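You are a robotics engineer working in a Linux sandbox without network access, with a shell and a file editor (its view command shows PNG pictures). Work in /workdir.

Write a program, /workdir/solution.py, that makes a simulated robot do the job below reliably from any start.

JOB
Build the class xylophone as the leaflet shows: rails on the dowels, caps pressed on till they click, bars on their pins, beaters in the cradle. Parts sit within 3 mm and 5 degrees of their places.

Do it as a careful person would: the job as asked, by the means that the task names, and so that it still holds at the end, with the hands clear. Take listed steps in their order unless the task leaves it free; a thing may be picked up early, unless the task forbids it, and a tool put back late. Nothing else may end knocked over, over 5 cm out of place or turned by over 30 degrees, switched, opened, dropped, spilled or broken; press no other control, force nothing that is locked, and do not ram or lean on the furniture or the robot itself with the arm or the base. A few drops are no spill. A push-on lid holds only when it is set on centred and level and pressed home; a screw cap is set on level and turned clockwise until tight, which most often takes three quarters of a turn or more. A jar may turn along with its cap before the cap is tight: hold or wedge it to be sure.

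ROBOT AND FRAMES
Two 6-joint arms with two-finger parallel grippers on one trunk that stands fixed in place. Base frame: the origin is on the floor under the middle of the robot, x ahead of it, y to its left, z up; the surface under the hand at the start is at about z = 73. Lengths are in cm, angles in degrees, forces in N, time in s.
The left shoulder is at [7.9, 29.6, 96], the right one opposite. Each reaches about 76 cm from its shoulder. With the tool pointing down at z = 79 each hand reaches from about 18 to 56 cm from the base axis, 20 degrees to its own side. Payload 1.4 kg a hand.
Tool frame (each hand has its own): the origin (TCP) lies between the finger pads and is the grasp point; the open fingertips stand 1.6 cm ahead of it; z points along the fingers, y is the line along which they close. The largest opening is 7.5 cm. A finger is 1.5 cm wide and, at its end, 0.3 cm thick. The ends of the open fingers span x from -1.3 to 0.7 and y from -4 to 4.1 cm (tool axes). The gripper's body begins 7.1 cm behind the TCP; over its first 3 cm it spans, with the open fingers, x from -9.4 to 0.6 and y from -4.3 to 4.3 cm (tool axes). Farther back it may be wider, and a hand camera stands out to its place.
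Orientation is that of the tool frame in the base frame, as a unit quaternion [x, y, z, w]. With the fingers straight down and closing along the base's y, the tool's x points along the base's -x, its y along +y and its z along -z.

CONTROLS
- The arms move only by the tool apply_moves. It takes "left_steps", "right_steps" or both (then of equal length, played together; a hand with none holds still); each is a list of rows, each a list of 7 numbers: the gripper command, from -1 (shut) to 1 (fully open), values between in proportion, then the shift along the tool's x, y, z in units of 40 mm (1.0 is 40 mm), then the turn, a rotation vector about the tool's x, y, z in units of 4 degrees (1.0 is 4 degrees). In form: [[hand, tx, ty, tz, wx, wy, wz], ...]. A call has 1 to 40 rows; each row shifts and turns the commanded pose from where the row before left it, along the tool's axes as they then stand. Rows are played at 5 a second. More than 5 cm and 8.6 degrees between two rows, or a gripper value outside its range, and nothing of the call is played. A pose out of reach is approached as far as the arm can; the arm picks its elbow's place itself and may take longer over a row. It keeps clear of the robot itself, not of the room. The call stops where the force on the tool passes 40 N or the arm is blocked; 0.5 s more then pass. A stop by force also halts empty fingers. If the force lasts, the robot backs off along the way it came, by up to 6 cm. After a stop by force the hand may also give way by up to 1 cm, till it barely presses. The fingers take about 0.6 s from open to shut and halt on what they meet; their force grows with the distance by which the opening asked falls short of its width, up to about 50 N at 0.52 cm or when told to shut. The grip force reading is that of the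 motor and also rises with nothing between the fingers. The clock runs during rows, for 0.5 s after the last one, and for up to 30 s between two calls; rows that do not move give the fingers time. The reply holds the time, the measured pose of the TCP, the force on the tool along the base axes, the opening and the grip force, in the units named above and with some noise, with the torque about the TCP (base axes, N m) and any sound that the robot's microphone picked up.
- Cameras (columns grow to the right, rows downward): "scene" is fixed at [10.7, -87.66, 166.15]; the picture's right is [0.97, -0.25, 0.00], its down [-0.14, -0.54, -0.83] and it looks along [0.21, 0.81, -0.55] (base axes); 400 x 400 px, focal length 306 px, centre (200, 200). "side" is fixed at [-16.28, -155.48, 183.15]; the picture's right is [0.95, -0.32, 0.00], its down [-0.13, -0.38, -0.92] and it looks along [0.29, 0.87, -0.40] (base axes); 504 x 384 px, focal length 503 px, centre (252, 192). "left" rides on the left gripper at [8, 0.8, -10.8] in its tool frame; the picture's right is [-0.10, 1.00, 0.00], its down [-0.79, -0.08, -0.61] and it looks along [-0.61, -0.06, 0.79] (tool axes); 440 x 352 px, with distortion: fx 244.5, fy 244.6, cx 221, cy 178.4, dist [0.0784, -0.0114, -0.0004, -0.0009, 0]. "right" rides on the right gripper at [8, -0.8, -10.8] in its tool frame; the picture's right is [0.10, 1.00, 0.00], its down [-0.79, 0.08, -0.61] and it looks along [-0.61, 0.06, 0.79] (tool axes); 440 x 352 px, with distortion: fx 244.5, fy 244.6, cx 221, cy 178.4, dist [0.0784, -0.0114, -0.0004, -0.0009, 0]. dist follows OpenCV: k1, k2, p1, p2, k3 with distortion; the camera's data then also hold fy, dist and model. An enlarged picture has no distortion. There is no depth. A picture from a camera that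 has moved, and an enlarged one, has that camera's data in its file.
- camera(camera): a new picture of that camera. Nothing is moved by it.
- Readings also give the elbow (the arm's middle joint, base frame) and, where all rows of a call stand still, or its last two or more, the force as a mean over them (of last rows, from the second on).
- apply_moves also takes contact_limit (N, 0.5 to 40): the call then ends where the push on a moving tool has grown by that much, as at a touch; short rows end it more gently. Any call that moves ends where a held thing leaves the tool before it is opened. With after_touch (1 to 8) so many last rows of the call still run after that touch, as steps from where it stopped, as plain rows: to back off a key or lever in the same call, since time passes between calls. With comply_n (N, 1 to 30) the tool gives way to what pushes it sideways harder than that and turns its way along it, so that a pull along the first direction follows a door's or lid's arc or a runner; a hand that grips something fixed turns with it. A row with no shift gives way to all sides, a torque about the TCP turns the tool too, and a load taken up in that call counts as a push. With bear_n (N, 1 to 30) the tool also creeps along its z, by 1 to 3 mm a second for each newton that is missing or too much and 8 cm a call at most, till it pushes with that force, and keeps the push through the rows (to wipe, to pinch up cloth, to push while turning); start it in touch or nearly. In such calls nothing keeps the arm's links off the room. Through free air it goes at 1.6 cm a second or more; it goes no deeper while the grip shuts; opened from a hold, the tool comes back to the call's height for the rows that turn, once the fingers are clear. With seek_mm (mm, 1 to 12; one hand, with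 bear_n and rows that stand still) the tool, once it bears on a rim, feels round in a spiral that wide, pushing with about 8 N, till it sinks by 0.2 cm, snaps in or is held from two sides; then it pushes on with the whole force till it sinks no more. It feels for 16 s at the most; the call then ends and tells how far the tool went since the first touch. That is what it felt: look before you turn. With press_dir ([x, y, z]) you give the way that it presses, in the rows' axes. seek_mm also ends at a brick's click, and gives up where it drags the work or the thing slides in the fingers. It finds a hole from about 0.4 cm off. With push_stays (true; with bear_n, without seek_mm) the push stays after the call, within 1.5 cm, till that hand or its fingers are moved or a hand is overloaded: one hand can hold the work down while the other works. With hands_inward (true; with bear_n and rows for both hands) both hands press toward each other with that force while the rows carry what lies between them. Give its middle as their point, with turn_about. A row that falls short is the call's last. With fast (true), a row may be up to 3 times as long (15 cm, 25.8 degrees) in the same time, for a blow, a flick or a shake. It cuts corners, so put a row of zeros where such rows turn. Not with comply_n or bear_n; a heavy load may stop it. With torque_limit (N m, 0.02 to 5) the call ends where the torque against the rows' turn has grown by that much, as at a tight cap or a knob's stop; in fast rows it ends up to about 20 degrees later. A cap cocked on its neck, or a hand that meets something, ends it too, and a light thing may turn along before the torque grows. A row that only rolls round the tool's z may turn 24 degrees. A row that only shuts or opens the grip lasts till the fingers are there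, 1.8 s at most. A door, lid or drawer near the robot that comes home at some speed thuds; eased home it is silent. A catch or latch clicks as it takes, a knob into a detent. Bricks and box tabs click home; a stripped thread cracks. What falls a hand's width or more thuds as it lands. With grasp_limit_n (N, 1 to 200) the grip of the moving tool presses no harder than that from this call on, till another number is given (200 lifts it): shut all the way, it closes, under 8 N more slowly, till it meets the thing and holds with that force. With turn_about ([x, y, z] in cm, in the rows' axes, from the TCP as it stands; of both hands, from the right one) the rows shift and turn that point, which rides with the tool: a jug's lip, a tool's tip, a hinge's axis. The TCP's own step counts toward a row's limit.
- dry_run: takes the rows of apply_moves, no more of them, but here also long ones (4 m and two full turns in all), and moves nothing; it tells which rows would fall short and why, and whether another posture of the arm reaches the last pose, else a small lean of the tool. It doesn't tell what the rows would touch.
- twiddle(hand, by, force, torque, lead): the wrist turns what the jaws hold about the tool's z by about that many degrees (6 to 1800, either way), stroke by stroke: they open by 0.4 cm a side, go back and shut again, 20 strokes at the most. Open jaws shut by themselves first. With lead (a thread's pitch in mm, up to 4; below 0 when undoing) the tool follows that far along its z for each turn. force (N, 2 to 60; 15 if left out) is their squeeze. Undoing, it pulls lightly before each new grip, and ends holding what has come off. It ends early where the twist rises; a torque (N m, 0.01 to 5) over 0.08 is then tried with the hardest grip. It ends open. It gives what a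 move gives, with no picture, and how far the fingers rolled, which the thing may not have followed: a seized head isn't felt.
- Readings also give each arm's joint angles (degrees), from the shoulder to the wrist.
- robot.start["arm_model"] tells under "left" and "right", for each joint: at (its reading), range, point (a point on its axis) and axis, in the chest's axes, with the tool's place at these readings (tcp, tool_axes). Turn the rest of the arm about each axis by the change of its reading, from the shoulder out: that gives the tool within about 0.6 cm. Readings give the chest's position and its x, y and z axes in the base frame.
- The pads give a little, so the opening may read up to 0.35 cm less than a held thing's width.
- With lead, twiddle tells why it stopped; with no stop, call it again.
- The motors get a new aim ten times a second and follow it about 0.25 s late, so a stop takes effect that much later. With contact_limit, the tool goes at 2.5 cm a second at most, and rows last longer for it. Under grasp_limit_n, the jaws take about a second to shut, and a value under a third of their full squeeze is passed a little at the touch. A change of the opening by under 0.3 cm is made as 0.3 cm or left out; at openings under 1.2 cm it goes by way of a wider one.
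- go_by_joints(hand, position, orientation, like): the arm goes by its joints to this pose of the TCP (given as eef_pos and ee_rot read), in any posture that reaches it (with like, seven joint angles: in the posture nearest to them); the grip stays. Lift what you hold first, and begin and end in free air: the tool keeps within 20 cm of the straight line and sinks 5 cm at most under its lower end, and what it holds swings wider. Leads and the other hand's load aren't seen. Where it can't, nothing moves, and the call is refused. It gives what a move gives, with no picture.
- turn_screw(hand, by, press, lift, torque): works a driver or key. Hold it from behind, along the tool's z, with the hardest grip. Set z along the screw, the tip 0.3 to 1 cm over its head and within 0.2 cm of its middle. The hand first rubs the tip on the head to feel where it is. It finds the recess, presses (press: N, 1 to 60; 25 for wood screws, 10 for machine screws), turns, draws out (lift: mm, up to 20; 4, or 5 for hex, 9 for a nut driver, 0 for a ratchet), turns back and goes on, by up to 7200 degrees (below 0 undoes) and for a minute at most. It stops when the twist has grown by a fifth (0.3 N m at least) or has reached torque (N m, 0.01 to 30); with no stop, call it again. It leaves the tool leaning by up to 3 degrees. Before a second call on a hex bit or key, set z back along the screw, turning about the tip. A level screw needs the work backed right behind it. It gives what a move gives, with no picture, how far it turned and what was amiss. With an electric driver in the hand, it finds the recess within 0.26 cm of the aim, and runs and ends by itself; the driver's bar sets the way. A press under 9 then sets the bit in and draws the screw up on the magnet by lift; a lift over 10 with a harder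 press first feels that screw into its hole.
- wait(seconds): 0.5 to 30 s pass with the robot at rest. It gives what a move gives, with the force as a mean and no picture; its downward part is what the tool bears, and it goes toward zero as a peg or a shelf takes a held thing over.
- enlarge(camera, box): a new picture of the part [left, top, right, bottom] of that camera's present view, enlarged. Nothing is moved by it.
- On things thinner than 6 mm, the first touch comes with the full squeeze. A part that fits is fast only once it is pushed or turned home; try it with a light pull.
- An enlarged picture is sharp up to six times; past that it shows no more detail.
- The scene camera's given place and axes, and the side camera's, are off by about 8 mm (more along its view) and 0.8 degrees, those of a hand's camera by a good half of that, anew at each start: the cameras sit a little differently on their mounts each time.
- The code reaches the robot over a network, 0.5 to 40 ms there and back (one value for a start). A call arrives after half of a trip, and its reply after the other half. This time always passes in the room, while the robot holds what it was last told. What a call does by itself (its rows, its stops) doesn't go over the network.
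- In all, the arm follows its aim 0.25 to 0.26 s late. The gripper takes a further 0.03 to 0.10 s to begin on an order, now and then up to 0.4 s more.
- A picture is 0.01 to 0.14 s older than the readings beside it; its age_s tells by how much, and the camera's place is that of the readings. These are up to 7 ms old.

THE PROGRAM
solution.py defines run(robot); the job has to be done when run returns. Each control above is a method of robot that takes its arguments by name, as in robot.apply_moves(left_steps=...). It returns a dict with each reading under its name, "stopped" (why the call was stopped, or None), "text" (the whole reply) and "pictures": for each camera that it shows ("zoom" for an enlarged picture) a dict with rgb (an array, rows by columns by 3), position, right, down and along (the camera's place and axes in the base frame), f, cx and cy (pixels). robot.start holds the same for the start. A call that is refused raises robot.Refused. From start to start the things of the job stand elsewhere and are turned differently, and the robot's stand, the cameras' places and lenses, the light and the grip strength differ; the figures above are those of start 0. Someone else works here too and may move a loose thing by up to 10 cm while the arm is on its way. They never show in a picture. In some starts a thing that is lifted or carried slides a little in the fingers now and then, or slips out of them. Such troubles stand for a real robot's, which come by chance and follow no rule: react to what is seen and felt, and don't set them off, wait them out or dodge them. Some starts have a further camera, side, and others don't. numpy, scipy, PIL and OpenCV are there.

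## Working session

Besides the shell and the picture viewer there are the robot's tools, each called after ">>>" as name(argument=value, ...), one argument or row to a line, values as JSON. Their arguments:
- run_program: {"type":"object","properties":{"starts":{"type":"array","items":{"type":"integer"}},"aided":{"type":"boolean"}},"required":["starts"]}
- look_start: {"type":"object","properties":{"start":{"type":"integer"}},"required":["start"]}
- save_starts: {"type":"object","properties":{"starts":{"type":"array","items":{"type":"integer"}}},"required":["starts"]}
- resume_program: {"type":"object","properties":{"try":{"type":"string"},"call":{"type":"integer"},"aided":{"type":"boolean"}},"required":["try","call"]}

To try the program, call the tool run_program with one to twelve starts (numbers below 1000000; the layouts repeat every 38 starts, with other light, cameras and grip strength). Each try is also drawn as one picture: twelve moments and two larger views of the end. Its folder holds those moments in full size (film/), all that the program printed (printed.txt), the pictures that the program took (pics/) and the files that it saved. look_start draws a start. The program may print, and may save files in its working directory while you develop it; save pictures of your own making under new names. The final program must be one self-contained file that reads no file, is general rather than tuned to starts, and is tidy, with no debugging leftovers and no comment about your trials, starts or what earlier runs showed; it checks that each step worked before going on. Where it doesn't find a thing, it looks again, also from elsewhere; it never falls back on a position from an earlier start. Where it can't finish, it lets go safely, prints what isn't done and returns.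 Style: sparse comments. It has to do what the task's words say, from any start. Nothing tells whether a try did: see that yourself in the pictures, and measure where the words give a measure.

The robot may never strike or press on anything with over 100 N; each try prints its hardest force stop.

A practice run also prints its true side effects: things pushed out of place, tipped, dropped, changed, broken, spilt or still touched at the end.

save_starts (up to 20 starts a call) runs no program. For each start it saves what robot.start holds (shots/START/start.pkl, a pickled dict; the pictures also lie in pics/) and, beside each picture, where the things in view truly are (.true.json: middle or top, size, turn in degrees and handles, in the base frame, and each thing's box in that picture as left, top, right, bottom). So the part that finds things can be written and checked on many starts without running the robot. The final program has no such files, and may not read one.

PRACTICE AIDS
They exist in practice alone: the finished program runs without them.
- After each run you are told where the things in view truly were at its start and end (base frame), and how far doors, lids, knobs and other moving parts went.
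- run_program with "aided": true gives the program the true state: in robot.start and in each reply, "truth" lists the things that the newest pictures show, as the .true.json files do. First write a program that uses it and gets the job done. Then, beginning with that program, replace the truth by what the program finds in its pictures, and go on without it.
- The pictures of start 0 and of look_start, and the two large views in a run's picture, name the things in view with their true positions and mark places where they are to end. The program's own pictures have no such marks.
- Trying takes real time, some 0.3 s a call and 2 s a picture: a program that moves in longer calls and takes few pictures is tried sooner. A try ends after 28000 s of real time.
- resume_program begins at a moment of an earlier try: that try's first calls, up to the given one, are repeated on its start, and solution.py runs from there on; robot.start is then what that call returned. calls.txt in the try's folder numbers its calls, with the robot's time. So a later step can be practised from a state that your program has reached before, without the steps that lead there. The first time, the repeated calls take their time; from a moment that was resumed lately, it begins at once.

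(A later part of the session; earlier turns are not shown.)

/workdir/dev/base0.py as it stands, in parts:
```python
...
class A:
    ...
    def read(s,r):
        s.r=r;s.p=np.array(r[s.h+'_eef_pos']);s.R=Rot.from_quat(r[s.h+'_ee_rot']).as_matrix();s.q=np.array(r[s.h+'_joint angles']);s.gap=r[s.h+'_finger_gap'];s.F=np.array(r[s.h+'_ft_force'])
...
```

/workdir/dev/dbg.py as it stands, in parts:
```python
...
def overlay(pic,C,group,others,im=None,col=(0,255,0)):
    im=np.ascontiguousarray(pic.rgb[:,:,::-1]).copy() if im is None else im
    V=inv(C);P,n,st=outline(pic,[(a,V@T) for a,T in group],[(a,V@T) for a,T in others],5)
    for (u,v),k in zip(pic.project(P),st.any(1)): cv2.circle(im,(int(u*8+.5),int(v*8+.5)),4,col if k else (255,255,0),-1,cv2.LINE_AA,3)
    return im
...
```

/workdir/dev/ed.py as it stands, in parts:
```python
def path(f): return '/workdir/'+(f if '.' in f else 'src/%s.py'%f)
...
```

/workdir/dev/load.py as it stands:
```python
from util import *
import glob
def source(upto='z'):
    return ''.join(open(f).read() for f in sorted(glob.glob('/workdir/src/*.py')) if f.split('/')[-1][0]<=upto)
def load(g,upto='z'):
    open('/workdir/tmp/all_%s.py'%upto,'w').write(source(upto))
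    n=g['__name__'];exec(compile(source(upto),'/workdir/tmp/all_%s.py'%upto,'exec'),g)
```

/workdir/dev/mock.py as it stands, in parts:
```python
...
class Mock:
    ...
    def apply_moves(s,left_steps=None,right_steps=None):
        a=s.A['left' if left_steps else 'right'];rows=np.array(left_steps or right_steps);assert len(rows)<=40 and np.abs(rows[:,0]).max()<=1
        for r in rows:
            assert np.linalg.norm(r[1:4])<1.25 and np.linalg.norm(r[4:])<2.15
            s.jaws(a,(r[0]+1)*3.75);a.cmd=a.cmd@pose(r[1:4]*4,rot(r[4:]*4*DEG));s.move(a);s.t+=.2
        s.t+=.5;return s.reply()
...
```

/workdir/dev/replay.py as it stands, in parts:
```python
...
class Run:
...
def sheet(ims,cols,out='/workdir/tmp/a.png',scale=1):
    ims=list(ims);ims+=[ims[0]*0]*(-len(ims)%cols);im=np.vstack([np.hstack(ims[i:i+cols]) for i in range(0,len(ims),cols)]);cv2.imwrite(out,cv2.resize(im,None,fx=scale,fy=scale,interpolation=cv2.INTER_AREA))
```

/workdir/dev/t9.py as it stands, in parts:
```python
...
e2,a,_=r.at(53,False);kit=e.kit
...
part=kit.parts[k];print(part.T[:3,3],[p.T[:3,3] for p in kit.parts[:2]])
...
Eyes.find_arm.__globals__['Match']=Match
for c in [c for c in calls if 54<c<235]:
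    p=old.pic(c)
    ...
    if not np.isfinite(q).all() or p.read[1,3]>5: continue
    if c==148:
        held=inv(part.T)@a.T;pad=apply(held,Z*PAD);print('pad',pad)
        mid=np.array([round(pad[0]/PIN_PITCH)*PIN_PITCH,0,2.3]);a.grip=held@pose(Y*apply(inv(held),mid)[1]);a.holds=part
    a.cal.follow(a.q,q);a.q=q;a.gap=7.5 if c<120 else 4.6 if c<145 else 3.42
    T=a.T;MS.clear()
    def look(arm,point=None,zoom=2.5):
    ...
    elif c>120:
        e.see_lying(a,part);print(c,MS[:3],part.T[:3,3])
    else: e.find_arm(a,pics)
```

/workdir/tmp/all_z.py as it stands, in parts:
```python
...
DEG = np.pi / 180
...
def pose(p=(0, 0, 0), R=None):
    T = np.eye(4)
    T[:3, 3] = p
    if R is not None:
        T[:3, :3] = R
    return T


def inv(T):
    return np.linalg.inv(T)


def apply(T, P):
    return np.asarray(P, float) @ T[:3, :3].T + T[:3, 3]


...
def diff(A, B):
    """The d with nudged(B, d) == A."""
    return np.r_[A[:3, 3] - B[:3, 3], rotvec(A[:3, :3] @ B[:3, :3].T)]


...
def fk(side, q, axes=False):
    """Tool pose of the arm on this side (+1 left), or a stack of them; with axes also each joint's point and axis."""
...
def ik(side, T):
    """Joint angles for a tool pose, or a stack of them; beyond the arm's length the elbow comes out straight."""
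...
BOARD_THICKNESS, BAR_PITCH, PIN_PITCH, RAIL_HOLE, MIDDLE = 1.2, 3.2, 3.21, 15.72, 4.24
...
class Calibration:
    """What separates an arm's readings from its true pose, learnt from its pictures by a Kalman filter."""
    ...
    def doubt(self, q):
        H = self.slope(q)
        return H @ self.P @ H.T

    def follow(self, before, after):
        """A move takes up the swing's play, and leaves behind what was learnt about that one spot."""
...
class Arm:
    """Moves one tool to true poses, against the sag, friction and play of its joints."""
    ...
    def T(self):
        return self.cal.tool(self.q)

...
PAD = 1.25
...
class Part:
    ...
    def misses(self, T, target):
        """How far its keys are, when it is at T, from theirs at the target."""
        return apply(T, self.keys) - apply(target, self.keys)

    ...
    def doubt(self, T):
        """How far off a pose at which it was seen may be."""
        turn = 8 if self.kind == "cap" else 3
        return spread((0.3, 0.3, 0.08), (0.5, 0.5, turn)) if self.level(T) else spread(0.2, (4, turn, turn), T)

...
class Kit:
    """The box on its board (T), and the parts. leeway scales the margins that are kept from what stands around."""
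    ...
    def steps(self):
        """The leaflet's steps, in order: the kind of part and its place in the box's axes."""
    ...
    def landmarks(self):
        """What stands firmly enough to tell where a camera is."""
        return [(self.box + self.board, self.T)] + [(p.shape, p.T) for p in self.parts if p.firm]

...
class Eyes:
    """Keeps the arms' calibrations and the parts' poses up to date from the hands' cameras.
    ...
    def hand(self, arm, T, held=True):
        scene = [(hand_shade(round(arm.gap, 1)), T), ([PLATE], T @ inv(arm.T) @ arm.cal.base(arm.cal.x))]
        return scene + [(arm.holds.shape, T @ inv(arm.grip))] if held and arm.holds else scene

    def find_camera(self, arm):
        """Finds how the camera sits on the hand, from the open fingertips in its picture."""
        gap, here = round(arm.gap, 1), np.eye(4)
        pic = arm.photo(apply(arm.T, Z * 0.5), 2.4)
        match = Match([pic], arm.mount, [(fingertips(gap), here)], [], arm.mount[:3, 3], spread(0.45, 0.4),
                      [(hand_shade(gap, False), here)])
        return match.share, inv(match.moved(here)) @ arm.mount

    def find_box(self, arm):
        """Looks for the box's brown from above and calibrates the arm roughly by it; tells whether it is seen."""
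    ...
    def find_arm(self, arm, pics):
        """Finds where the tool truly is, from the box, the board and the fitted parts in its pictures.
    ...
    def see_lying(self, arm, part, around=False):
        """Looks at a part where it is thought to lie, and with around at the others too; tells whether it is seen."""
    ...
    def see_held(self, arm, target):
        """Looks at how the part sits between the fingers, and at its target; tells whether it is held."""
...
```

```bash
cd /workdir; sed -n 90,175p src/a_kin.py; grep -n "def route" -A45 src/f_plan.py
```

```text
# ---------------------------------------------------------------- arm kinematics

UPPER, FORE, BEND, WRIST = 26.4, np.hypot(24.5, 6), np.arctan2(6, 24.5), 7.4
TCP = np.array([4.4, 0, 16.63])
Q_LOW = np.array([-148, -88, -64, -88, -88, -118]) * DEG
Q_HIGH = np.array([148, 118, 69, 88, 88, 118]) * DEG
AXES = np.array([Z, Y, Y, Y, -Z, X])
LINKS = np.array([(2, 0, 0), (0, 0, UPPER), (24.5, 0, 6), (WRIST, 0, 0), (0, 0, 0), (TCP[2], 0, -TCP[0])])


def fk(side, q, axes=False):
    """Tool pose of the arm on this side (+1 left), or a stack of them; with axes also each joint's point and axis."""
    p, R, points, dirs = np.array([6.0, 30.0 * side, 96.0]), np.eye(3), [], []
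    for angle, axis, link in zip(np.moveaxis(q, -1, 0)[..., None, None], AXES, LINKS):
        points.append(p)
        dirs.append(R @ axis)
        along = np.outer(axis, axis)
        R = R @ (along + np.cos(angle) * (np.eye(3) - along) + np.sin(angle) * np.cross(np.eye(3), axis))
        p = p + R @ link
    T = np.zeros(q.shape[:-1] + (4, 4))
    T[..., :3, :3], T[..., :3, 3], T[..., 3, 3] = R @ np.array([Z, Y, -X]), p, 1
    return (T, np.array(points), np.array(dirs)) if axes else T


def jacobian(side, q):
    T, points, dirs = fk(side, q, True)
    return np.vstack([np.cross(dirs, T[:3, 3] - points).T, dirs.T])


def ik(side, T):
    """Joint angles for a tool pose, or a stack of them; beyond the arm's length the elbow comes out straight."""
    R = T[..., :3, :3]
    x, y, z = np.moveaxis(T[..., :3, 3] - R @ TCP - (6, 30 * side, 96), -1, 0)
    swing = np.arctan2(y, x)
    R, c, s = np.moveaxis(R, (-2, -1), (0, 1)), np.cos(swing), np.sin(swing)
    out, across, up = c * R[0] + s * R[1], c * R[1] - s * R[0], R[2]
    dip, turn = np.arctan2(-up[2], out[2]), -np.arcsin(np.clip(across[2], -1, 1))
    c, s = np.cos(dip), np.sin(dip)
    roll = np.arctan2(s * out[1] + c * up[1], np.sin(turn) * (c * out[1] - s * up[1]) + np.cos(turn) * across[1])
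    r, h = np.hypot(x, y) - 2 - WRIST * c, z + WRIST * s
    bend = np.arccos(np.clip((r * r + h * h - UPPER ** 2 - FORE ** 2) / (2 * UPPER * FORE), -1, 1))
    shoulder = np.arctan2(r, h) - np.arctan2(FORE * np.sin(bend), UPPER + FORE * np.cos(bend))
    elbow = bend - np.pi / 2 + BEND
    return np.stack([swing, shoulder, elbow, dip - shoulder - elbow, turn, roll], -1)


def gravity(q):
    """Roughly what the arm's weight does at joints 2 to 5."""
    upper, fore, dip = np.moveaxis(np.cumsum(q[..., 1:4], -1), -1, 0)
    wrist = (1.1 + 0.7 * np.cos(q[..., 4])) * np.cos(dip)
    elbow = wrist + 4.9 * np.cos(fore) + 1.2 * np.sin(fore)
    return np.stack([elbow + 8.4 * np.sin(upper), elbow, wrist, -0.7 * np.sin(dip) * np.sin(q[..., 4])], -1)


def slack(side, q):
    """How far (radians) the arm stays from its joints' ends and from the plate it stands on; below 0 out of reach."""
    points = np.array([(8, 0.8 * side, -10.8), (0.6, 2.2, 0.8), (0.6, -2.2, 0.8), (1, 6, -8.6), (1, -6, -8.6),
                       (-9, 4.7, -8), (-9, -4.7, -8)])
    front, top = np.array([(19.2, 87.2)] + [(17.9, 87)] * 2 + [(15.5, 91)] * 2 + [(18.7, 90.4)] * 2).T
    x, y, z = np.moveaxis(fk(side, q)[..., :3, :] @ np.c_[points, np.ones(7)].T, -2, 0)
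    room = np.minimum(np.maximum(x - front, z - top).min(-1), np.hypot(x[..., 0] - 6, y[..., 0] - 30 * side) - 10.7)
    return np.minimum(np.minimum(q - Q_LOW, Q_HIGH - q).min(-1), room / 7)
152:def route(kit, arm, goal):
153-    """Tool poses from here to the goal: up, across as low as is safe, and down."""
154-    start, part = arm.T, arm.holds
155-    cloud, relief = hand_cloud(round(max(arm.gap, arm.opening), 1))[::2], Relief(kit.obstacles(part))
156-    if part:
157-        cloud = np.vstack([cloud, apply(inv(arm.grip), part.cloud)])
158-    least = min(arm.slack(start), arm.slack(goal), 1 * DEG) - 0.5 * DEG
159-    for height in np.arange(min(start[2, 3], goal[2, 3]), 104, 1.5):
160-        up, down = arm.ascent(start, height), arm.ascent(goal, height)[::-1]
161-        for across in crossings(arm, up[-1], down[0]):
162-            path, lowest = up[1:] + list(across) + down[1:], (cloud @ across[:, 2, :3].T + across[:, 2, 3]).min()
163-            if lowest > kit.T[2, 3] + 2.6 and relief.gaps(across, cloud, 1.3).min() > 1.3:
164-                if arm.slack(np.array(path)).min() > least:
165-                    return path
166-    raise Trouble("no free way for the arm")
```

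```bash
cd /workdir/dev && cat > t11.py <<'EOF'
import glob,numpy as np
np.set_printoptions(precision=2,suppress=True,linewidth=200)
rows=[]
for d in sorted(glob.glob('/workdir/runs/03[013]_*/')):
    try: A=np.loadtxt(d+'joints.txt')
    except Exception: continue
    names={int(l.split()[0]):l.split()[3] for l in open(d+'calls.txt') if l[0].isdigit()}
    for side in (1,-1):
        B=A[A[:,1]==side];seg=None
        for r in B:
            q0,aim,q=(np.degrees(r[4+6*k:10+6*k]) for k in range(3));n=names.get(int(r[0]))
            if n=='go_by_joints':
                seg=dict(d=d,c=int(r[0]),e=aim-q,q=q,S=[],hold=r[3]);rows.append(seg)
            elif n=='apply_moves' and seg is not None: seg['S'].append(np.r_[q-q0,aim-q])
out=[]
for s in rows:
    S=np.array(s['S']).reshape(-1,12)[:-1];o=[]
    for j in range(6):
        up,dn=S[(S[:,j]>.15)&(S[:,j]<3),6+j],S[(S[:,j]<-.15)&(S[:,j]>-3),6+j]
        o.append((np.median(up)+np.median(dn))/2 if len(up)>1 and len(dn)>1 else np.nan)
    s['o']=np.array(o);out.append(np.r_[o,s['e']])
out=np.array(out)
for j in range(6):
    m=np.isfinite(out[:,j]);print(j,m.sum(),'offset pct',np.percentile(out[m,j],(0,1,10,50,90,99,100)),'corr',np.corrcoef(out[m,j],out[m,6+j])[0,1].round(2))
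print('err at anchor pct',np.percentile(out[:,6:],(0,1,50,99,100),axis=0))
for s in sorted(rows,key=lambda s:-np.abs(s['e'][5]))[:6]: print(s['d'][14:],s['c'],s['e'],s['o'],s['hold'])
EOF
python3 t11.py
```

```text
0 27 offset pct [-0.27 -0.27 -0.13  0.06  0.22  0.26  0.26] corr -0.12
1 241 offset pct [-0.48 -0.41 -0.32 -0.1   0.35  1.19  3.07] corr -0.01
2 247 offset pct [-0.82 -0.56 -0.26  0.06  0.43  0.98  1.85] corr 0.04
3 148 offset pct [-0.77 -0.71 -0.51 -0.2   0.14  0.75  1.3 ] corr 0.15
4 121 offset pct [-0.36 -0.36 -0.17 -0.    0.11  0.41  2.12] corr 0.11
5 85 offset pct [-0.2  -0.18 -0.1   0.01  0.11  0.32  0.89] corr -0.01
err at anchor pct [[-0.79 -1.47 -2.22 -1.3  -0.9  -0.92]
 [-0.42 -1.1  -1.44 -0.96 -0.69 -0.64]
 [-0.1   0.49 -0.16 -0.01 -0.12 -0.05]
 [ 0.42  1.17  1.01  0.98  0.66  0.63]
 [ 0.73  1.52  1.34  1.37  0.86  1.01]]
031_start437/ 3 [ 0.73 -0.45  0.48  0.08  0.27  1.01] [nan nan nan nan nan nan] 0.0
031_start437/ 12 [-0.79  0.56 -0.78  0.62 -0.58 -0.92] [nan nan nan nan nan nan] 0.0
031_start400/ 37 [ 0.35  0.48 -0.56  0.54  0.34  0.83] [nan nan nan nan nan nan] 0.0
031_start400/ 6 [-0.56 -0.72  0.8  -0.25 -0.74 -0.81] [nan nan nan nan nan nan] 0.0
031_start437/ 531 [-0.15 -0.71  0.14  0.03 -0.04  0.8 ] [nan nan nan nan nan nan] 1.0
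031_start409/ 618 [-0.05 -0.64  0.12  0.35  0.27  0.74] [nan nan nan nan nan nan] 1.0
```

```bash
cd /workdir && cat > solution.py <<'EOF'
import numpy as np
from scipy.spatial.transform import Rotation
np.set_printoptions(precision=2,suppress=True,linewidth=200)
def run(robot):
    s=robot.start;print(s['text'][:1500])
    R=Rotation.from_quat(s['right_ee_rot']).as_matrix()
    def go(d=(0,0,0),w=(0,0,0)):
        r=robot.apply_moves(right_steps=[[-1,*(R.T@np.array(d)/4).tolist(),*(np.array(w)/4).tolist()],[-1,0,0,0,0,0,0],[-1,0,0,0,0,0,0]])
        print(d,w,np.array(r['right_joint angles']),np.array(r['right_eef_pos']),np.array(r['right_ft_force']),r['stopped'])
    go();go((0,0,2))
    for k in (1,-2,2,-1): go((0,k,0))
    for k in (2,-4,4,-2): go(w=(0,0,k))
    go((0,0,-2))
EOF
```

```text
(no output)
```

>>> resume_program(
  try="032_start472",
  call=151,
)

```text
start 472: the program ran to its end; ended at 281 s after 11 calls; force stops 0; side effects: xylo rail b is still touched; picture: runs/034_start472/film.png
truly, at the start (base frame, cm): pinned felt rail middle [33.7, -17.3, 75.7], turned -91.0 degrees; pinned felt rail middle [39.3, -11.0, 75.7], turned -90.0 degrees; red note bar middle [56.7, -36.6, 74.7], turned -90.0 degrees; orange note bar middle [34.5, 15.7, 74.7], turned 179.0 degrees; yellow note bar middle [56.7, -46.4, 74.7], turned -90.0 degrees; green note bar middle [56.7, 9.7, 74.7], turned -90.0 degrees; teal note bar middle [56.7, -31.7, 74.7], turned -90.0 degrees; blue note bar middle [56.7, 24.4, 74.7], turned -90.0 degrees; purple note bar middle [56.7, -41.5, 74.7], turned -90.0 degrees; pink note bar middle [54.5, 16.3, 74.7], turned 87.0 degrees; xylophone beater middle [54.9, 29.2, 76.1], turned 90.0 degrees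; xylophone beater middle [54.8, -51.2, 76.1], turned 90.0 degrees; black dowel cap middle [44.6, 24.6, 75.0], turned -156.0 degrees; black dowel cap middle [45.7, 18.6, 75.0], turned 143.0 degrees; black dowel cap middle [33.7, -36.7, 75.0], turned -23.0 degrees; black dowel cap middle [41.2, -31.5, 75.0], turned -176.0 degrees
truly, at the end (base frame, cm): pinned felt rail middle [33.7, -17.3, 75.7], turned -91.0 degrees; pinned felt rail middle [62.0, -11.6, 83.0], turned -94.0 degrees; red note bar middle [56.7, -36.6, 74.7], turned -90.0 degrees; orange note bar middle [34.5, 15.7, 74.7], turned 179.0 degrees; yellow note bar middle [56.7, -46.4, 74.7], turned -90.0 degrees; green note bar middle [56.7, 9.7, 74.7], turned -90.0 degrees; teal note bar middle [56.7, -31.7, 74.7], turned -90.0 degrees; blue note bar middle [56.7, 24.4, 74.7], turned -90.0 degrees; purple note bar middle [56.7, -41.5, 74.7], turned -90.0 degrees; pink note bar middle [54.5, 16.3, 74.7], turned 87.0 degrees; xylophone beater middle [54.9, 29.2, 76.1], turned 90.0 degrees; xylophone beater middle [54.8, -51.2, 76.1], turned 90.0 degrees; black dowel cap middle [44.6, 24.6, 75.0], turned -156.0 degrees; black dowel cap middle [45.7, 18.6, 75.0], turned 143.0 degrees; xylophone sound box middle [53.9, -11.0, 77.3], turned -90.0 degrees; xylophone work board middle [49.6, -11.0, 74.8], turned -90.0 degrees
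time: 268.3
left_eef_pos: [28.05, 50.09, 95.58]
left_ee_rot: [-0.336, 0.934, 0.023, 0.116]
left_ft_force: [-1.3, -1.7, -1.1]
left_moment: [0.05, -0.06, 0.0]
left_finger_gap: 7.51
left_gripper_force: 0.0
left_joint angles: [-43.4, 3.2, 0.0, 106.0, 57.6, 87.2, -3.5]
left_elbow: [8.5, 32.42, 122.41]
right_eef_pos: [61.11, -18.03, 84.06]
right_ee_rot: [0.044, 0.966, 0.0, 0.256]
right_ft_force: [9.1, 2.5, -1.0]
right_moment: [-0.02, 0.1, 0.05]
right_finger_gap: 3.43
right_gripper_force: 59.4
right_joint angles: [13.3, 55.0, 0.0, 57.9, 38.4, 97.8, 16.5]
right_elbow: [28.99, -24.59, 111.2]
right joints allow a turn about the tool's z of: [100.0, -140.0]
chest position: [-0.03, -0.01, 95.98]
chest axes: [[1.0, 0.0, 0.0], [0.0, 1.0, 0.0], [0.0, 0.0, 1.0]]
(0, 0, 0) (0, 0, 0) [13.3 55.   0.  58.1 38.4 97.8 16.5] [ 60.98 -18.08  83.91] [5.3 1.9 0.4] None
(0, 0, 2) (0, 0, 0) [13.  55.   0.  55.7 41.8 97.8 16.5] [ 60.82 -18.35  84.85] [ 0.1 -0.2 -2.9] None
(0, 1, 0) (0, 0, 0) [13.7 55.   0.  54.3 42.4 98.2 17. ] [ 61.07 -17.73  85.55] [-1.2 -0.4 -2.3] None
(0, -2, 0) (0, 0, 0) [12.  54.5  0.  55.1 42.1 97.7 15.6] [ 61.21 -19.35  85.53] [ 7.7  2.  -0.4] None
(0, 2, 0) (0, 0, 0) [13.5 54.7  0.  52.9 43.2 98.3 16.9] [ 61.48 -17.84  86.57] [-5.4 -1.7 -1.6] None
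(0, -1, 0) (0, 0, 0) [13.2 54.6  0.  53.5 43.1 98.2 16.6] [ 61.33 -18.24  86.3 ] [ 4.7  2.3 -0.7] None
(0, 0, 0) (0, 0, 2) [13.1 54.6  0.  54.  42.7 98.2 17.7] [ 61.27 -18.24  86.06] [ 5.2  1.  -0.1] None
(0, 0, 0) (0, 0, -4) [13.1 54.6  0.  53.9 42.9 98.2 14.8] [ 61.25 -18.41  86.11] [0.  0.3 0.4] None
(0, 0, 0) (0, 0, 4) [13.  54.5  0.  54.6 42.3 98.2 17.7] [ 61.24 -18.29  85.83] [5.  1.6 0. ] None
(0, 0, 0) (0, 0, -2) [13.  54.6  0.  54.3 42.8 98.1 16.7] [ 61.09 -18.36  85.84] [-5.3 -1.4 -1.8] None
(0, 0, -2) (0, 0, 0) [13.  54.5  0.  57.3 39.1 98.1 16.7] [ 61.25 -18.35  84.71] [4.2 1.2 1.4] None
```

```bash
cd /workdir/dev && cat > t12.py <<'EOF'
import re
s=open('t9.py').read()
s=s.replace("    T=a.T;MS.clear()","""    if c==148:
        import sys
        dq=np.array(eval(sys.argv[1]))*DEG;T=a.T;a.cal.x[:6]+=dq;print('put off by',diff(a.T,T)[:3],diff(a.T,T)[3:]/DEG,'sd',np.sqrt(np.diag(a.cal.doubt(a.q)))/[1,1,1,DEG,DEG,DEG])
    T=a.T;MS.clear()""").replace("54<c<235","54<c<200").replace("print(c,MS[:3],part.T[:3,3])","pass")
exec(s)
EOF
python3 t12.py "[0.8,0,0,0,1.0,1.2]" | cut -c1-260; python3 t12.py "[0.5,0,0,0,0.6,1.1]" | cut -c1-260
python3 - <<'EOF'
import json,glob,os,numpy as np
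for d in ('032_start472','033_start472'):
    d='/workdir/runs/'+d+'/';calls=[int(l.split()[0]) for l in open(d+'calls.txt') if 'enlarge' in l]
    fs=sorted(glob.glob(d+'pics/*_zoom.png'),key=lambda f:int(os.path.basename(f).split('_')[0]))
    print([(c,np.round(json.load(open(f[:-3]+'json'))['position'],1).tolist()) for c,f in zip(calls,fs) if c<60])
EOF
```

```text
[ 37.27 -13.38  74.23] [array([ 37.27, -13.38,  74.23]), array([ 31.78, -19.26,  74.17])]
pad [-6.33 -0.04  2.4 ]
put off by [-0.1   0.58  0.02] [-0.26 -0.26 -0.72] sd [0.07 0.12 0.09 0.14 0.17 0.17]
148 ['0.96/283 [-0.1  0.3  0.   0.3 -0.3 -0.1]', '0.78/430 [-0.   0.   0.1  0.3  1.3  0. ]', '0.78/427 [-0.   0.   0.1  0.3  1.5  0.1]', '0.78/428 [-0.  0.  0.  0.  0.  0.]'] 
     miss [-0.34 -0.73  4.22 -0.01 -0.75  4.54] pad [-6.42 -0.04  2.3 ]
154 ['0.93/120 [ 0.  -0.2  0.1 -0.  -0.1 -0.3]', '0.85/567 [-0.   0.  -0.  -0.   0.2  0. ]'] 
     miss [-0.46 -0.19  2.22 -0.48 -0.18  2.7 ] pad [-6.42 -0.05  2.3 ]
166 ['0.87/170 [-0.1  0.3 -0.   0.1 -0.   0.1]', '0.82/529 [-0.   0.   0.  -0.2  0.5 -0.2]'] 
     miss [ 0.35 -0.67  2.17  0.14 -0.65  2.79] pad [-6.42 -0.06  2.28]
177 ['0.88/153 [-0.   0.2  0.   0.1 -0.   0.1]', '0.82/540 [-0.  -0.   0.  -0.3  0.3 -0. ]'] 
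     miss [-0.16 -0.49  2.62 -0.1  -0.49  2.75] pad [-6.42 -0.06  2.27]
192 ['0.92/143 [-0.  0.  0. -0. -0. -0.]', '0.81/546 [-0.   0.   0.  -0.1  0.1  0.1]'] 
     miss [ 0.01 -0.25  2.19  0.01 -0.25  2.62] pad [-6.42 -0.08  2.25]
[ 37.27 -13.38  74.23] [array([ 37.27, -13.38,  74.23]), array([ 31.78, -19.26,  74.17])]
pad [-6.33 -0.04  2.4 ]
put off by [-0.06  0.4   0.01] [ 0.03 -0.17 -0.74] sd [0.07 0.12 0.09 0.14 0.17 0.17]
148 ['0.97/283 [-0.1  0.2  0.   0.4 -0.2 -0.3]', '0.78/430 [0.  0.  0.1 0.3 1.3 0. ]', '0.78/430 [-0.   0.   0.1  0.3  1.5  0.1]', '0.77/426 [-0.  0.  0. -0. -0.  0.]'] 
     miss [-0.37 -0.78  4.28  0.03 -0.8   4.49] pad [-6.42 -0.04  2.3 ]
154 ['0.96/126 [ 0.  -0.3  0.1  0.1 -0.  -0.3]', '0.85/567 [-0.  -0.   0.  -0.   0.2  0.1]'] 
     miss [-0.49 -0.24  2.28 -0.42 -0.24  2.65] pad [-6.42 -0.06  2.3 ]
166 ['0.88/174 [-0.1  0.2 -0.   0.2 -0.   0.1]', '0.82/529 [-0.   0.   0.  -0.2  0.5 -0.2]'] 
     miss [ 0.33 -0.72  2.21  0.2  -0.71  2.73] pad [-6.42 -0.06  2.29]
177 ['0.89/152 [-0.   0.1  0.   0.2 -0.   0. ]', '0.83/535 [-0.  -0.   0.  -0.3  0.4 -0. ]'] 
     miss [-0.2  -0.54  2.66 -0.05 -0.55  2.7 ] pad [-6.42 -0.06  2.27]
192 ['0.92/145 [-0.  -0.   0.   0.1 -0.  -0.1]', '0.81/543 [-0.   0.   0.  -0.1  0.1  0.1]'] 
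     miss [-0.03 -0.3   2.23  0.06 -0.3   2.57] pad [-6.42 -0.09  2.25]
[(10, [18.4, 41.6, 104.5]), (13, [21.1, 8.9, 107.3]), (18, [24.9, 1.0, 104.2]), (19, [24.9, 1.0, 104.2]), (20, [24.9, 1.0, 104.2]), (24, [25.4, 20.3, 103.7]), (25, [25.4, 20.3, 103.7]), (29, [43.7, 26.3, 101.8]), (30, [43.7, 26.3, 101.8]), (34, [18.2, -41.5, 104.4]), (37, [21.1, -8.9, 107.3]), (42, [23.9, -22.6, 102.8]), (43, [23.9, -22.6, 102.8]), (47, [25.2, -42.7, 102.7]), (51, [39.4, -48.7, 101.7]), (52, [39.4, -48.7, 101.7]), (57, [42.7, -45.7, 99.8]), (58, [42.7, -45.7, 99.8])]
[(9, [18.3, 41.5, 104.5]), (12, [21.2, 9.0, 107.4]), (17, [24.8, 1.0, 104.3]), (18, [24.8, 1.0, 104.3]), (19, [24.8, 1.0, 104.3]), (23, [25.3, 20.4, 103.6]), (24, [25.3, 20.4, 103.6]), (28, [43.7, 26.3, 101.8]), (29, [43.7, 26.3, 101.8]), (33, [18.2, -41.4, 104.4]), (37, [21.1, -8.9, 107.4]), (43, [24.4, -20.4, 104.3]), (44, [24.4, -20.4, 104.3]), (48, [25.5, -42.4, 104.0]), (52, [40.6, -47.4, 101.5]), (53, [40.6, -47.4, 101.5]), (58, [43.5, -44.6, 99.9])]
```

```bash
cd /workdir/dev && cat > boot.py <<'EOF'
"""replays a run's first looks from its pictures alone"""
from replay import *
class Old:
    def __init__(s,name):
        s.d=d=glob.glob('/workdir/runs/%s*/'%name)[0];calls=[int(l.split()[0]) for l in open(d+'calls.txt') if 'enlarge' in l]
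        s.files=dict(zip(calls,sorted(glob.glob(d+'pics/*_zoom.png'),key=lambda f:int(os.path.basename(f).split('_')[0]))))
    pic=Run.pic
r0=Run('033_start472')
def mount(side):
    x=[x for x in r0.snaps if x['side']==side][0];return inv(fk(side,x['q']))@r0.pic(x['call']).read
MOUNT={s:mount(s) for s in (1,-1)}
def bare(side):
    a=Arm.__new__(Arm);a.side=side;a.hand='left' if side>0 else 'right';a.cal=Calibration(side);a.mount=a.eye=MOUNT[side];a.gap=a.opening=7.5;a.holds=a.grip=a.q=None;return a
def goto(a,p):
    q=ik(a.side,p.read@inv(a.mount))
    if a.q is not None: a.cal.follow(a.q,q)
    a.q=q;a.photo=lambda *k:p
_M=Match;MS=[]
class Match(_M):
    def __init__(s,*k): _M.__init__(s,*k);MS.append('%.2f/%d %s'%(s.share,s.count,np.r_[s.shift[:3],s.shift[3:]/DEG].round(1)))
Eyes.find_arm.__globals__['Match']=Match
EOF
cat > t13.py <<'EOF'
from boot import *
for name,L,R in (('032_start472',(10,13,18,24,29),(34,37,42,47,51,57,68,79,89,99,109,119,124,132,141)),('033_start472',(9,12,17,23,28),(33,37,43,48,52,58))):
    o=Old(name);e=Eyes(Kit());print(name)
    for side,cs in ((1,L),(-1,R)):
        a=bare(side)
        for k,c in enumerate(cs):
            p=o.pic(c);goto(a,p);MS.clear();T=a.T
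            if k==0: ok,a.eye=e.find_camera(a)
            elif k==1: ok=e.find_box(a)
            else: ok=e.find_arm(a,[p])
            if side<0 or k==1: print(c,ok,' | '.join(MS)[:330])
        print('  offsets',a.cal.x[:6]/DEG,'base',a.cal.x[10:13],a.cal.x[13:16]/DEG)
EOF
python3 t13.py
```

```text
032_start472
13 True 0.85/219 [ 1.9  1.8 -0.2 -3.5  0.2 -2. ] | 0.84/215 [ 0. -0. -0. -0.  0.  0.]
  offsets [-1.92  0.73 -0.45  3.47 -3.25 -0.96] base [-0.08 -1.83  0.24] [-0.63 -0.21  1.18]
34 0.9099567099567101 0.91/105 [ 0.9 -0.2 -0.7 -0.1  0.2  0. ]
37 True 0.81/233 [ 2.7  0.1 -0.4 -0.1  3.1  1. ] | 0.80/231 [ 0. -0.  0.  0. -0.  0.]
42 True 0.88/211 [ 0.4  0.2  0.  -0.2  0.2  0.1]
47 True 0.83/114 [ 0.1  0.1  0.1 -0.4  0.1 -0. ]
51 True 0.73/110 [-0.1 -0.   0.1 -0.4 -0.3  0.1]
57 True 0.79/98 [-0.   0.   0.  -0.1 -0.   0. ]
68 False 0.74/21 [ 0.1  0.1  0.   0.  -0.1  0.1] | 0.80/23 [ 0.   0.1  0.   0.  -0.2  0.3]
79 True 0.78/81 [-0.  -0.1  0.  -0.2 -0.1  0. ]
89 True 0.90/112 [ 0.  -0.1 -0.   0.1 -0.  -0. ]
99 True 0.89/112 [-0.1 -0.  -0.   0.  -0.1 -0.1]
109 True 0.85/272 [-0.   0.2 -0.1  0.1  0.2  0.4]
119 True 0.76/169 [-0.1  0.2  0.  -0.  -0.   0.2]
124 True 0.80/243 [ 0.2 -0.1  0.1 -0.   0.  -0.3]
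132 True 0.72/149 [ 0.  -0.  -0.1  0.  -0.3 -0. ]
141 True 0.71/150 [ 0.  -0.1 -0.   0.  -0.2 -0.1]
  offsets [ 0.26 -0.23  0.14 -0.98  2.2  -2.4 ] base [-2.19 -1.39  0.27] [ 0.14 -0.77  0.38]
033_start472
12 True 0.87/225 [ 1.9  1.8 -0.2 -3.6  0.2 -2. ] | 0.87/226 [-0. -0. -0.  0. -0. -0.]
  offsets [-2.01  0.97 -0.55  3.4  -3.21 -0.93] base [-0.05 -1.73  0.29] [-0.57 -0.15  1.29]
33 0.9125541125541126 0.91/105 [ 0.9 -0.2 -0.7 -0.1  0.2  0. ]
37 True 0.75/217 [ 2.4 -1.7 -1.6  1.1  1.2  1.7] | 0.77/226 [ 0. -0.  0.  0.  0.  0.]
43 True 0.82/186 [ 0.1  1.2  0.3  0.3  0.4 -0. ] | 0.84/195 [ 0.1  0.1  0.2 -0.2  0.5 -0.1]
48 True 0.82/100 [-0.8 -0.7  0.5 -0.7  0.  -0.4] | 0.81/100 [ 0.1  0.1  0.1 -0.1  0.4 -0.1]
52 False 0.70/111 [ 0.6  0.6 -0.7  0.3  2.2 -0.4] | 0.63/99 [ 0.   0.2  0.1 -0.5  0.2 -0.3] | 0.68/109 [ 0.6  0.9 -0.5 -0.3  2.3 -0.9] | 0.69/110 [ 0.   0.1  0.  -0.1  0.  -0. ]
58 False 0.71/89 [ 0.5  0.7 -0.7  0.8  2.1 -0.2] | 0.72/94 [ 0.1  0.2  0.1 -0.4  0.4 -0.3] | 0.76/98 [ 0.6  1.1 -0.6  0.1  2.3 -0.8] | 0.76/98 [ 0.   0.1  0.  -0.1  0.  -0.1]
  offsets [ 0.37  2.09 -0.98 -1.7   2.91 -0.35] base [-3.56 -0.54  1.87] [0.28 0.71 1.77]
```

```bash
cd /workdir/dev && cat > t14.py <<'EOF'
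from boot import *
o=Old('032_start472');e=Eyes(Kit());kit=e.kit;k3=r0.at(94,False)[0].kit
def start(side,cs):
    a=bare(side)
    for k,c in enumerate(cs):
        p=o.pic(c);goto(a,p);MS.clear()
        if k==0: ok,a.eye=e.find_camera(a)
        elif k==1: ok=e.find_box(a)
        else: ok=e.find_arm(a,[p])
    return a
start(1,(10,13))
for p,p2 in zip(kit.parts,k3.parts): p.T=None if p2.T is None else kit.T@inv(k3.T)@p2.T
a=start(-1,(34,37,42,47,51,57,68,79,89,99,109,119));part=kit.parts[0]
for c in (124,132,141,148,154,166,177,192,205,217,229):
    pics=[o.pic(c),o.pic(c+1)]
    if c==148:
        held=inv(part.T)@a.T;pad=apply(held,Z*PAD)
        mid=np.array([round(pad[0]/PIN_PITCH)*PIN_PITCH,0,2.3]);a.grip=held@pose(Y*apply(inv(held),mid)[1]);a.holds=part
    goto(a,pics[0]);a.gap=4.6 if c<145 else 3.42;MS.clear()
    def look(arm,point=None,zoom=2.5):
        e.find_arm(arm,pics);return pics
    e.look=look
    if c>145:
        tg=[T for T in kit.T@list(kit.steps())[0][1]@part.turns if (T[:3,0]@(a.T@inv(a.grip))[:3,0])>0][0]
        e.see_held(a,tg);print(c,MS[:2],'\n     miss',part.misses(a.T@inv(a.grip),tg).ravel(),'sd',np.sqrt(np.diag(a.cal.doubt(a.q)))/[1,1,1,DEG,DEG,DEG])
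    else:
        e.see_lying(a,part);print(c,MS[:2],part.T[:3,3])
EOF
python3 t14.py; sed -n 1,40p ../runs/033_start472/log.txt | grep -v detect | cut -c1-150
```

```text
124 ['0.91/396 [ 0.2 -0.1  0.  -0.1 -0.1 -0.3]', '0.88/548 [ 0.1  0.4 -0.1  0.3 -0.   0.1]'] [ 37.41 -13.02  74.16]
132 ['0.92/288 [ 0.  -0.  -0.1 -0.  -0.3  0. ]', '0.82/504 [ 0.   0.   0.  -0.  -0.3 -0. ]'] [ 37.46 -13.    74.18]
141 ['0.91/291 [ 0.  -0.1 -0.  -0.  -0.3 -0.1]', '0.82/529 [-0.  -0.   0.   0.  -0.2  0. ]'] [ 37.45 -13.01  74.19]
148 ['0.97/284 [-0.1 -0.1  0.   0.  -0.2  0. ]', '0.78/441 [0.  0.  0.1 0.2 1.3 0. ]'] 
     miss [-0.52 -0.9   4.4   0.17 -0.93  4.4 ] sd [0.04 0.03 0.04 0.09 0.1  0.1 ]
154 ['0.97/125 [-0.1 -0.3  0.2 -0.1 -0.  -0.3]', '0.85/578 [-0.   0.   0.   0.   0.2  0.1]'] 
     miss [-0.64 -0.37  2.38 -0.25 -0.39  2.53] sd [0.04 0.04 0.04 0.09 0.09 0.11]
166 ['0.89/173 [-0.1  0.2  0.   0.1 -0.   0.1]', '0.83/542 [-0.   0.   0.  -0.3  0.5 -0.2]'] 
     miss [ 0.2  -0.85  2.31  0.38 -0.86  2.6 ] sd [0.04 0.03 0.04 0.08 0.08 0.1 ]
177 ['0.88/142 [-0.1  0.1  0.   0.1 -0.   0.1]', '0.82/544 [-0.  -0.   0.  -0.3  0.4  0.1]'] 
     miss [-0.34 -0.68  2.78  0.14 -0.7   2.56] sd [0.04 0.03 0.03 0.08 0.08 0.1 ]
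192 ['0.96/149 [-0.1 -0.   0.1 -0.   0.  -0. ]', '0.82/553 [-0.  -0.   0.  -0.1  0.1  0.1]'] 
     miss [-0.15 -0.46  2.33  0.27 -0.48  2.42] sd [0.04 0.03 0.03 0.08 0.07 0.09]
205 ['0.92/142 [-0.1  0.1  0.   0.   0.   0.1]', '0.81/550 [-0.   0.   0.  -0.   0.1  0.1]'] 
     miss [-0.37 -0.43  2.54  0.13 -0.46  2.44] sd [0.03 0.03 0.03 0.08 0.07 0.09]
217 ['0.94/173 [-0.1  0.1  0.  -0.   0.   0.1]', '0.81/527 [-0.   0.   0.  -0.2  0.3  0. ]'] 
     miss [-0.27 -0.29  3.03  0.29 -0.32  2.36] sd [0.04 0.03 0.03 0.08 0.07 0.09]
229 ['0.93/145 [-0.  -0.2  0.1 -0.  -0.1 -0.2]', '0.81/544 [-0.  -0.   0.  -0.  -0.   0.1]'] 
     miss [-0.32 -0.57  2.43  0.12 -0.6   2.46] sd [0.03 0.03 0.03 0.08 0.07 0.09]
[9 9] eye left 0.97 [ 0.23  0.46 -0.13] [-0.21 -0.07  0.18]
[12 11]   reg l OK 0.87/228 [-1.86 -1.88  0.1 ] [ 3.59 -0.19  2.04] sd [0.08 0.09 0.11]
[12 11] LOOK [-16.   8.   0.]
[13 13]   fingers 7.50 -> 7.51
[17 17]   reg l OK 0.76/143 [-0.26 -0.01  0.69] [0.17 0.1  0.03] sd [0.07 0.08 0.11]
[19 17]    missing ['rail', 'cap', 'cap', 'red', 'yellow', 'green', 'teal', 'blue', 'purple', 'pink', 'beater', 'beater']
[19 17] LOOK [-15.  30.   0.]
[23 34]   reg l OK 0.84/120 [-0.35  0.19  0.02] [-0.05  0.34  0.45] sd [0.1  0.1  0.09]
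[24 34]    missing ['rail', 'cap', 'red', 'yellow', 'teal', 'purple', 'beater', 'beater']
[24 34] LOOK [ 9. 35.  0.]
[28 46]   reg l OK 0.92/130 [-0.54  0.75 -0.47] [ 0.06 -0.04  0.03] sd [0.08 0.09 0.07]
[29 46]    missing ['rail', 'cap', 'red', 'yellow', 'teal', 'purple', 'beater']
[33 53] eye right 0.91 [-0.92  0.22  0.74] [ 0.08 -0.22 -0.03]
[37 57]   reg r OK 0.80/225 [-2.66 -0.03  0.33] [ 0.14 -3.02 -0.9 ] sd [0.07 0.13 0.11]
[37 57] LOOK [-16.  -8.   0.]
[38 58]   fingers 7.50 -> 7.51
[43 63]   reg r OK 0.85/198 [-0.31 -0.1   0.02] [ 0.05 -0.16 -0.15] sd [0.08 0.08 0.1 ]
[44 63]    missing ['rail', 'red', 'yellow', 'teal', 'purple', 'beater']
[44 63] LOOK [-15. -30.   0.]
[48 73]   reg r OK 0.85/108 [-0.04  0.03 -0.1 ] [0.35 0.06 0.01] sd [0.12 0.14 0.1 ]
[48 73]    missing ['rail', 'teal', 'purple', 'beater']
[48 73] LOOK [  9. -35.   0.]
```

```bash
cd /workdir/dev && sed -e "s/p=o.pic(c);goto(a,p);MS.clear()/p=(Old('033_start472').pic({37:37,13:12,10:9,34:33}[c]) if c in(37,13,10,34) else o.pic(c));goto(a,p);MS.clear()/" -e "s/        else: ok=e.find_arm(a,\[p\])/        else: ok=e.find_arm(a,[p])\n        if side<0 and k: print(c,ok,' | '.join(MS)[:200])/" t14.py > t15.py && python3 t15.py | cut -c1-220 && cat > t16.py <<'EOF'
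from boot import *
ims=[]
for name,L,R in (('032_start472',(10,13),(34,37)),('033_start472',(9,12),(33,37))):
    o=Old(name);e=Eyes(Kit())
    for side,cs in ((1,L),(-1,R)):
        a=bare(side)
        for k,c in enumerate(cs):
            p=o.pic(c);goto(a,p)
            if k==0: ok,a.eye=e.find_camera(a)
            else: ok=e.find_box(a)
    ims.append(overlay(p,a.T@a.eye,e.kit.landmarks(),e.hand(a,a.T)))
sheet(ims,2,scale=1.5)
EOF
python3 t16.py
```

```text
37 True 0.77/198 [ 2.8 -0.3 -0.5 -0.3  3.2  0.8] | 0.78/197 [-0.   0.  -0.  -0.  -0.1 -0. ]
42 True 0.89/181 [ 0.4  0.2  0.  -0.1  0.2  0.1]
47 True 0.90/104 [ 0.1 -0.   0.  -0.2  0.   0.1]
51 True 0.72/103 [-0.1  0.   0.1 -0.3 -0.2  0.1]
57 True 0.77/91 [-0.   0.   0.  -0.1 -0.   0.1]
68 False 0.85/21 [ 0.1  0.1  0.   0.  -0.1  0.1] | 0.90/22 [ 0.1  0.1  0.1 -0.  -0.1  0.3]
79 True 0.80/81 [ 0.  -0.1  0.1 -0.3 -0.1 -0. ]
89 True 0.92/101 [ 0.  -0.2 -0.   0.1 -0.  -0. ]
99 True 0.96/108 [-0.1 -0.   0.   0.1 -0.1 -0.1]
109 True 0.86/277 [-0.   0.2 -0.   0.   0.2  0.4]
119 True 0.77/170 [-0.1  0.2  0.  -0.1  0.   0.2]
124 ['0.91/395 [ 0.2 -0.1  0.1 -0.1 -0.1 -0.2]', '0.88/547 [ 0.1  0.4 -0.1  0.3 -0.   0.1]'] [ 37.41 -13.02  74.16]
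132 ['0.93/286 [ 0.  -0.  -0.1 -0.  -0.4  0. ]', '0.84/512 [ 0.   0.   0.  -0.  -0.3  0. ]'] [ 37.46 -13.    74.18]
141 ['0.91/293 [ 0.  -0.1 -0.  -0.  -0.3 -0.1]', '0.83/532 [-0.  -0.   0.   0.  -0.2  0. ]'] [ 37.45 -13.01  74.19]
148 ['0.97/284 [-0.1 -0.1  0.1  0.1 -0.1  0. ]', '0.79/444 [0.  0.  0.1 0.2 1.3 0. ]'] 
     miss [-0.52 -0.9   4.4   0.16 -0.93  4.41] sd [0.04 0.03 0.04 0.09 0.1  0.1 ]
154 ['0.95/124 [-0.1 -0.3  0.2 -0.1 -0.  -0.3]', '0.85/577 [-0.  -0.   0.   0.   0.2  0.1]'] 
     miss [-0.65 -0.37  2.39 -0.26 -0.39  2.54] sd [0.04 0.04 0.04 0.09 0.09 0.11]
166 ['0.90/175 [-0.1  0.2  0.   0.1 -0.   0.1]', '0.83/541 [-0.   0.   0.  -0.2  0.5 -0.2]'] 
     miss [ 0.18 -0.85  2.32  0.38 -0.86  2.6 ] sd [0.04 0.03 0.04 0.08 0.08 0.1 ]
177 ['0.90/144 [-0.1  0.1  0.1  0.1 -0.   0.1]', '0.83/548 [-0.  -0.   0.  -0.3  0.3  0. ]'] 
     miss [-0.34 -0.68  2.78  0.14 -0.7   2.56] sd [0.04 0.03 0.03 0.08 0.08 0.1 ]
192 ['0.96/149 [-0.1 -0.   0.1 -0.   0.  -0. ]', '0.82/553 [-0.   0.   0.  -0.1  0.1  0.1]'] 
     miss [-0.15 -0.46  2.33  0.27 -0.48  2.42] sd [0.04 0.03 0.03 0.08 0.07 0.09]
205 ['0.93/142 [-0.1  0.1  0.   0.   0.   0.1]', '0.81/548 [-0.  -0.   0.  -0.   0.1  0.1]'] 
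     miss [-0.37 -0.44  2.53  0.13 -0.46  2.44] sd [0.03 0.03 0.03 0.08 0.07 0.09]
217 ['0.95/175 [-0.1  0.1  0.   0.   0.   0.1]', '0.80/528 [-0.   0.   0.  -0.2  0.2 -0. ]'] 
     miss [-0.25 -0.3   3.02  0.29 -0.32  2.36] sd [0.04 0.03 0.03 0.08 0.07 0.09]
229 ['0.93/146 [-0.  -0.2  0.1 -0.  -0.1 -0.2]', '0.81/547 [-0.  -0.   0.  -0.   0.   0.1]'] 
     miss [-0.29 -0.58  2.42  0.12 -0.6   2.46] sd [0.03 0.03 0.03 0.07 0.07 0.09]
```

View /workdir/tmp/a.png

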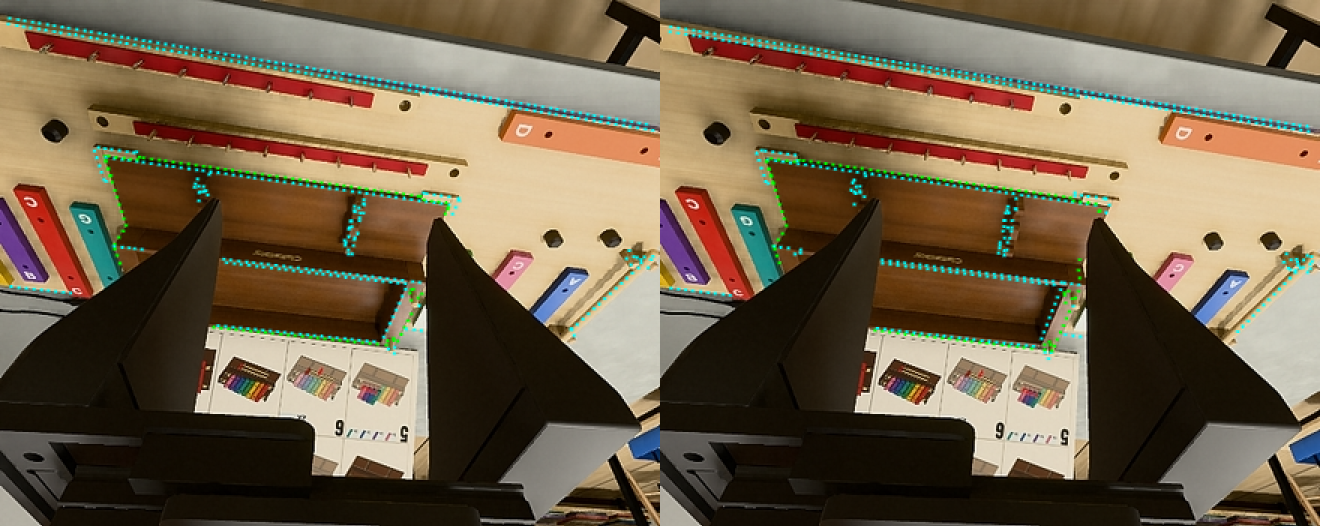

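```bash
cd /workdir/dev && python3 - <<'EOF'
s=open('t15.py').read()
load="for p,p2 in zip(kit.parts,k3.parts): p.T=None if p2.T is None else kit.T@inv(k3.T)@p2.T\n"
s=s.replace(load,"").replace("        if side<0 and k:","        if c==51:\n            "+load+"        if side<0 and k:")
open('t15.py','w').write(s)
EOF
python3 t15.py | cut -c1-220
```

```text
37 True 0.75/217 [ 2.4 -1.7 -1.6  1.1  1.2  1.7] | 0.77/226 [ 0. -0.  0.  0.  0.  0.]
42 True 0.82/194 [0.2 1.1 0.2 0.5 0.2 0.1] | 0.82/195 [ 0.1  0.1  0.1 -0.1  0.4 -0. ]
47 True 0.80/107 [-0.7 -0.4  0.5 -0.5  0.3 -0.4] | 0.78/106 [ 0.1  0.1  0.1 -0.1  0.5 -0.1]
51 True 0.70/107 [ 0.2  0.3 -0.3  0.2  2.  -0.4] | 0.72/109 [ 0.2  0.2  0.2 -0.5  0.6 -0.2]
57 True 0.73/86 [ 0.1  0.1  0.   0.1  0.3 -0.2]
68 False 0.87/21 [-0.   0.1 -0.  -0.1  0.2 -0. ] | 0.86/22 [ 0.1  0.4  0.1 -0.8  0.4 -0.3]
79 False 0.70/70 [ 0.2  0.   0.  -1.   0.5 -0.4] | 0.50/61 [ 0.5 -0.3 -0.4 -2.   0.9 -0.7]
89 True 0.93/104 [ 0.  -0.1  0.3 -0.3 -0.1 -0.1]
99 True 0.92/106 [-0.2 -0.2  0.1 -0.1 -0.3 -0.1]
109 True 0.82/265 [ 0.1  0.8 -0.1 -0.1  0.7  0.2] | 0.86/272 [ 0.1  0.3  0.2 -0.6  0.5 -0.3]
119 True 0.63/139 [-0.   0.2  0.   0.3  0.4  0.1] | 0.77/170 [ 0.   1.  -0.  -0.6  0.5 -0.4] | 0.77/169 [-0.  0.  0. -0. -0. -0.]
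124 ['0.83/365 [ 0.1  0.3 -0.   0.3  0.4 -0.1]', '0.78/488 [-0.   0.7  0.1 -0.2 -0.3 -0.6]'] [ 37.25 -12.67  74.32]
132 ['0.68/239 [ 0.2  0.  -0.  -0.3  0.2 -0. ]', '0.86/272 [-0.7  0.8  0.4 -0.6  0.5 -0.7]'] [ 36.82 -12.23  74.57]
141 ['0.71/251 [ 0.1 -0.1 -0.  -0.1  0.1 -0.1]', '0.81/571 [-0.2 -0.   0.1  0.5  0.1  0.8]'] [ 36.62 -12.23  74.69]
148 ['0.64/200 [-0.2  0.3 -0.3  0.3  0.4 -0.2]', '0.96/281 [-0.4  1.  -0.2 -0.1  0.2 -0.6]'] 
     miss [-0.34 -0.92  4.25  0.24 -0.95  4.36] sd [0.05 0.04 0.05 0.14 0.11 0.15]
154 ['0.95/122 [-0.1 -0.1 -0.1  0.2  0.3 -0.2]', '0.85/577 [-0.   0.   0.   0.   0.3  0.1]'] 
     miss [-0.51 -0.23  2.22 -0.43 -0.23  2.63] sd [0.05 0.04 0.04 0.11 0.09 0.13]
166 ['0.87/171 [-0.1  0.4 -0.1  0.2  0.2  0.2]', '0.83/543 [-0.   0.   0.  -0.2  0.5 -0.2]'] 
     miss [ 0.32 -0.67  2.18  0.15 -0.66  2.76] sd [0.04 0.04 0.04 0.09 0.08 0.11]
177 ['0.87/153 [-0.   0.3 -0.   0.2  0.1  0.1]', '0.83/545 [-0.  -0.   0.  -0.3  0.4  0. ]'] 
     miss [-0.2  -0.47  2.65 -0.11 -0.47  2.76] sd [0.04 0.04 0.04 0.09 0.08 0.11]
192 ['0.92/142 [-0.1  0.2  0.   0.   0.1  0. ]', '0.81/550 [-0.   0.   0.  -0.1  0.1  0.1]'] 
     miss [-0.06 -0.21  2.23 -0.03 -0.21  2.64] sd [0.04 0.04 0.04 0.08 0.07 0.1 ]
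205 ['0.91/142 [-0.1  0.2  0.   0.   0.1  0.1]', '0.81/548 [-0.   0.   0.  -0.   0.1  0.1]'] 
     miss [-0.28 -0.19  2.44 -0.17 -0.2   2.67] sd [0.04 0.04 0.03 0.08 0.07 0.1 ]
217 ['0.92/175 [-0.1  0.3 -0.   0.1  0.1  0.2]', '0.80/522 [-0.   0.   0.  -0.2  0.3  0. ]'] 
     miss [-0.19 -0.01  2.95 -0.03 -0.02  2.61] sd [0.04 0.04 0.03 0.08 0.07 0.1 ]
229 ['0.93/147 [ 0.  -0.1  0.1 -0.   0.  -0.2]', '0.81/547 [ 0.  -0.  -0.  -0.1 -0.  -0. ]'] 
     miss [-0.18 -0.32  2.31 -0.21 -0.31  2.72] sd [0.04 0.04 0.03 0.08 0.07 0.1 ]
```

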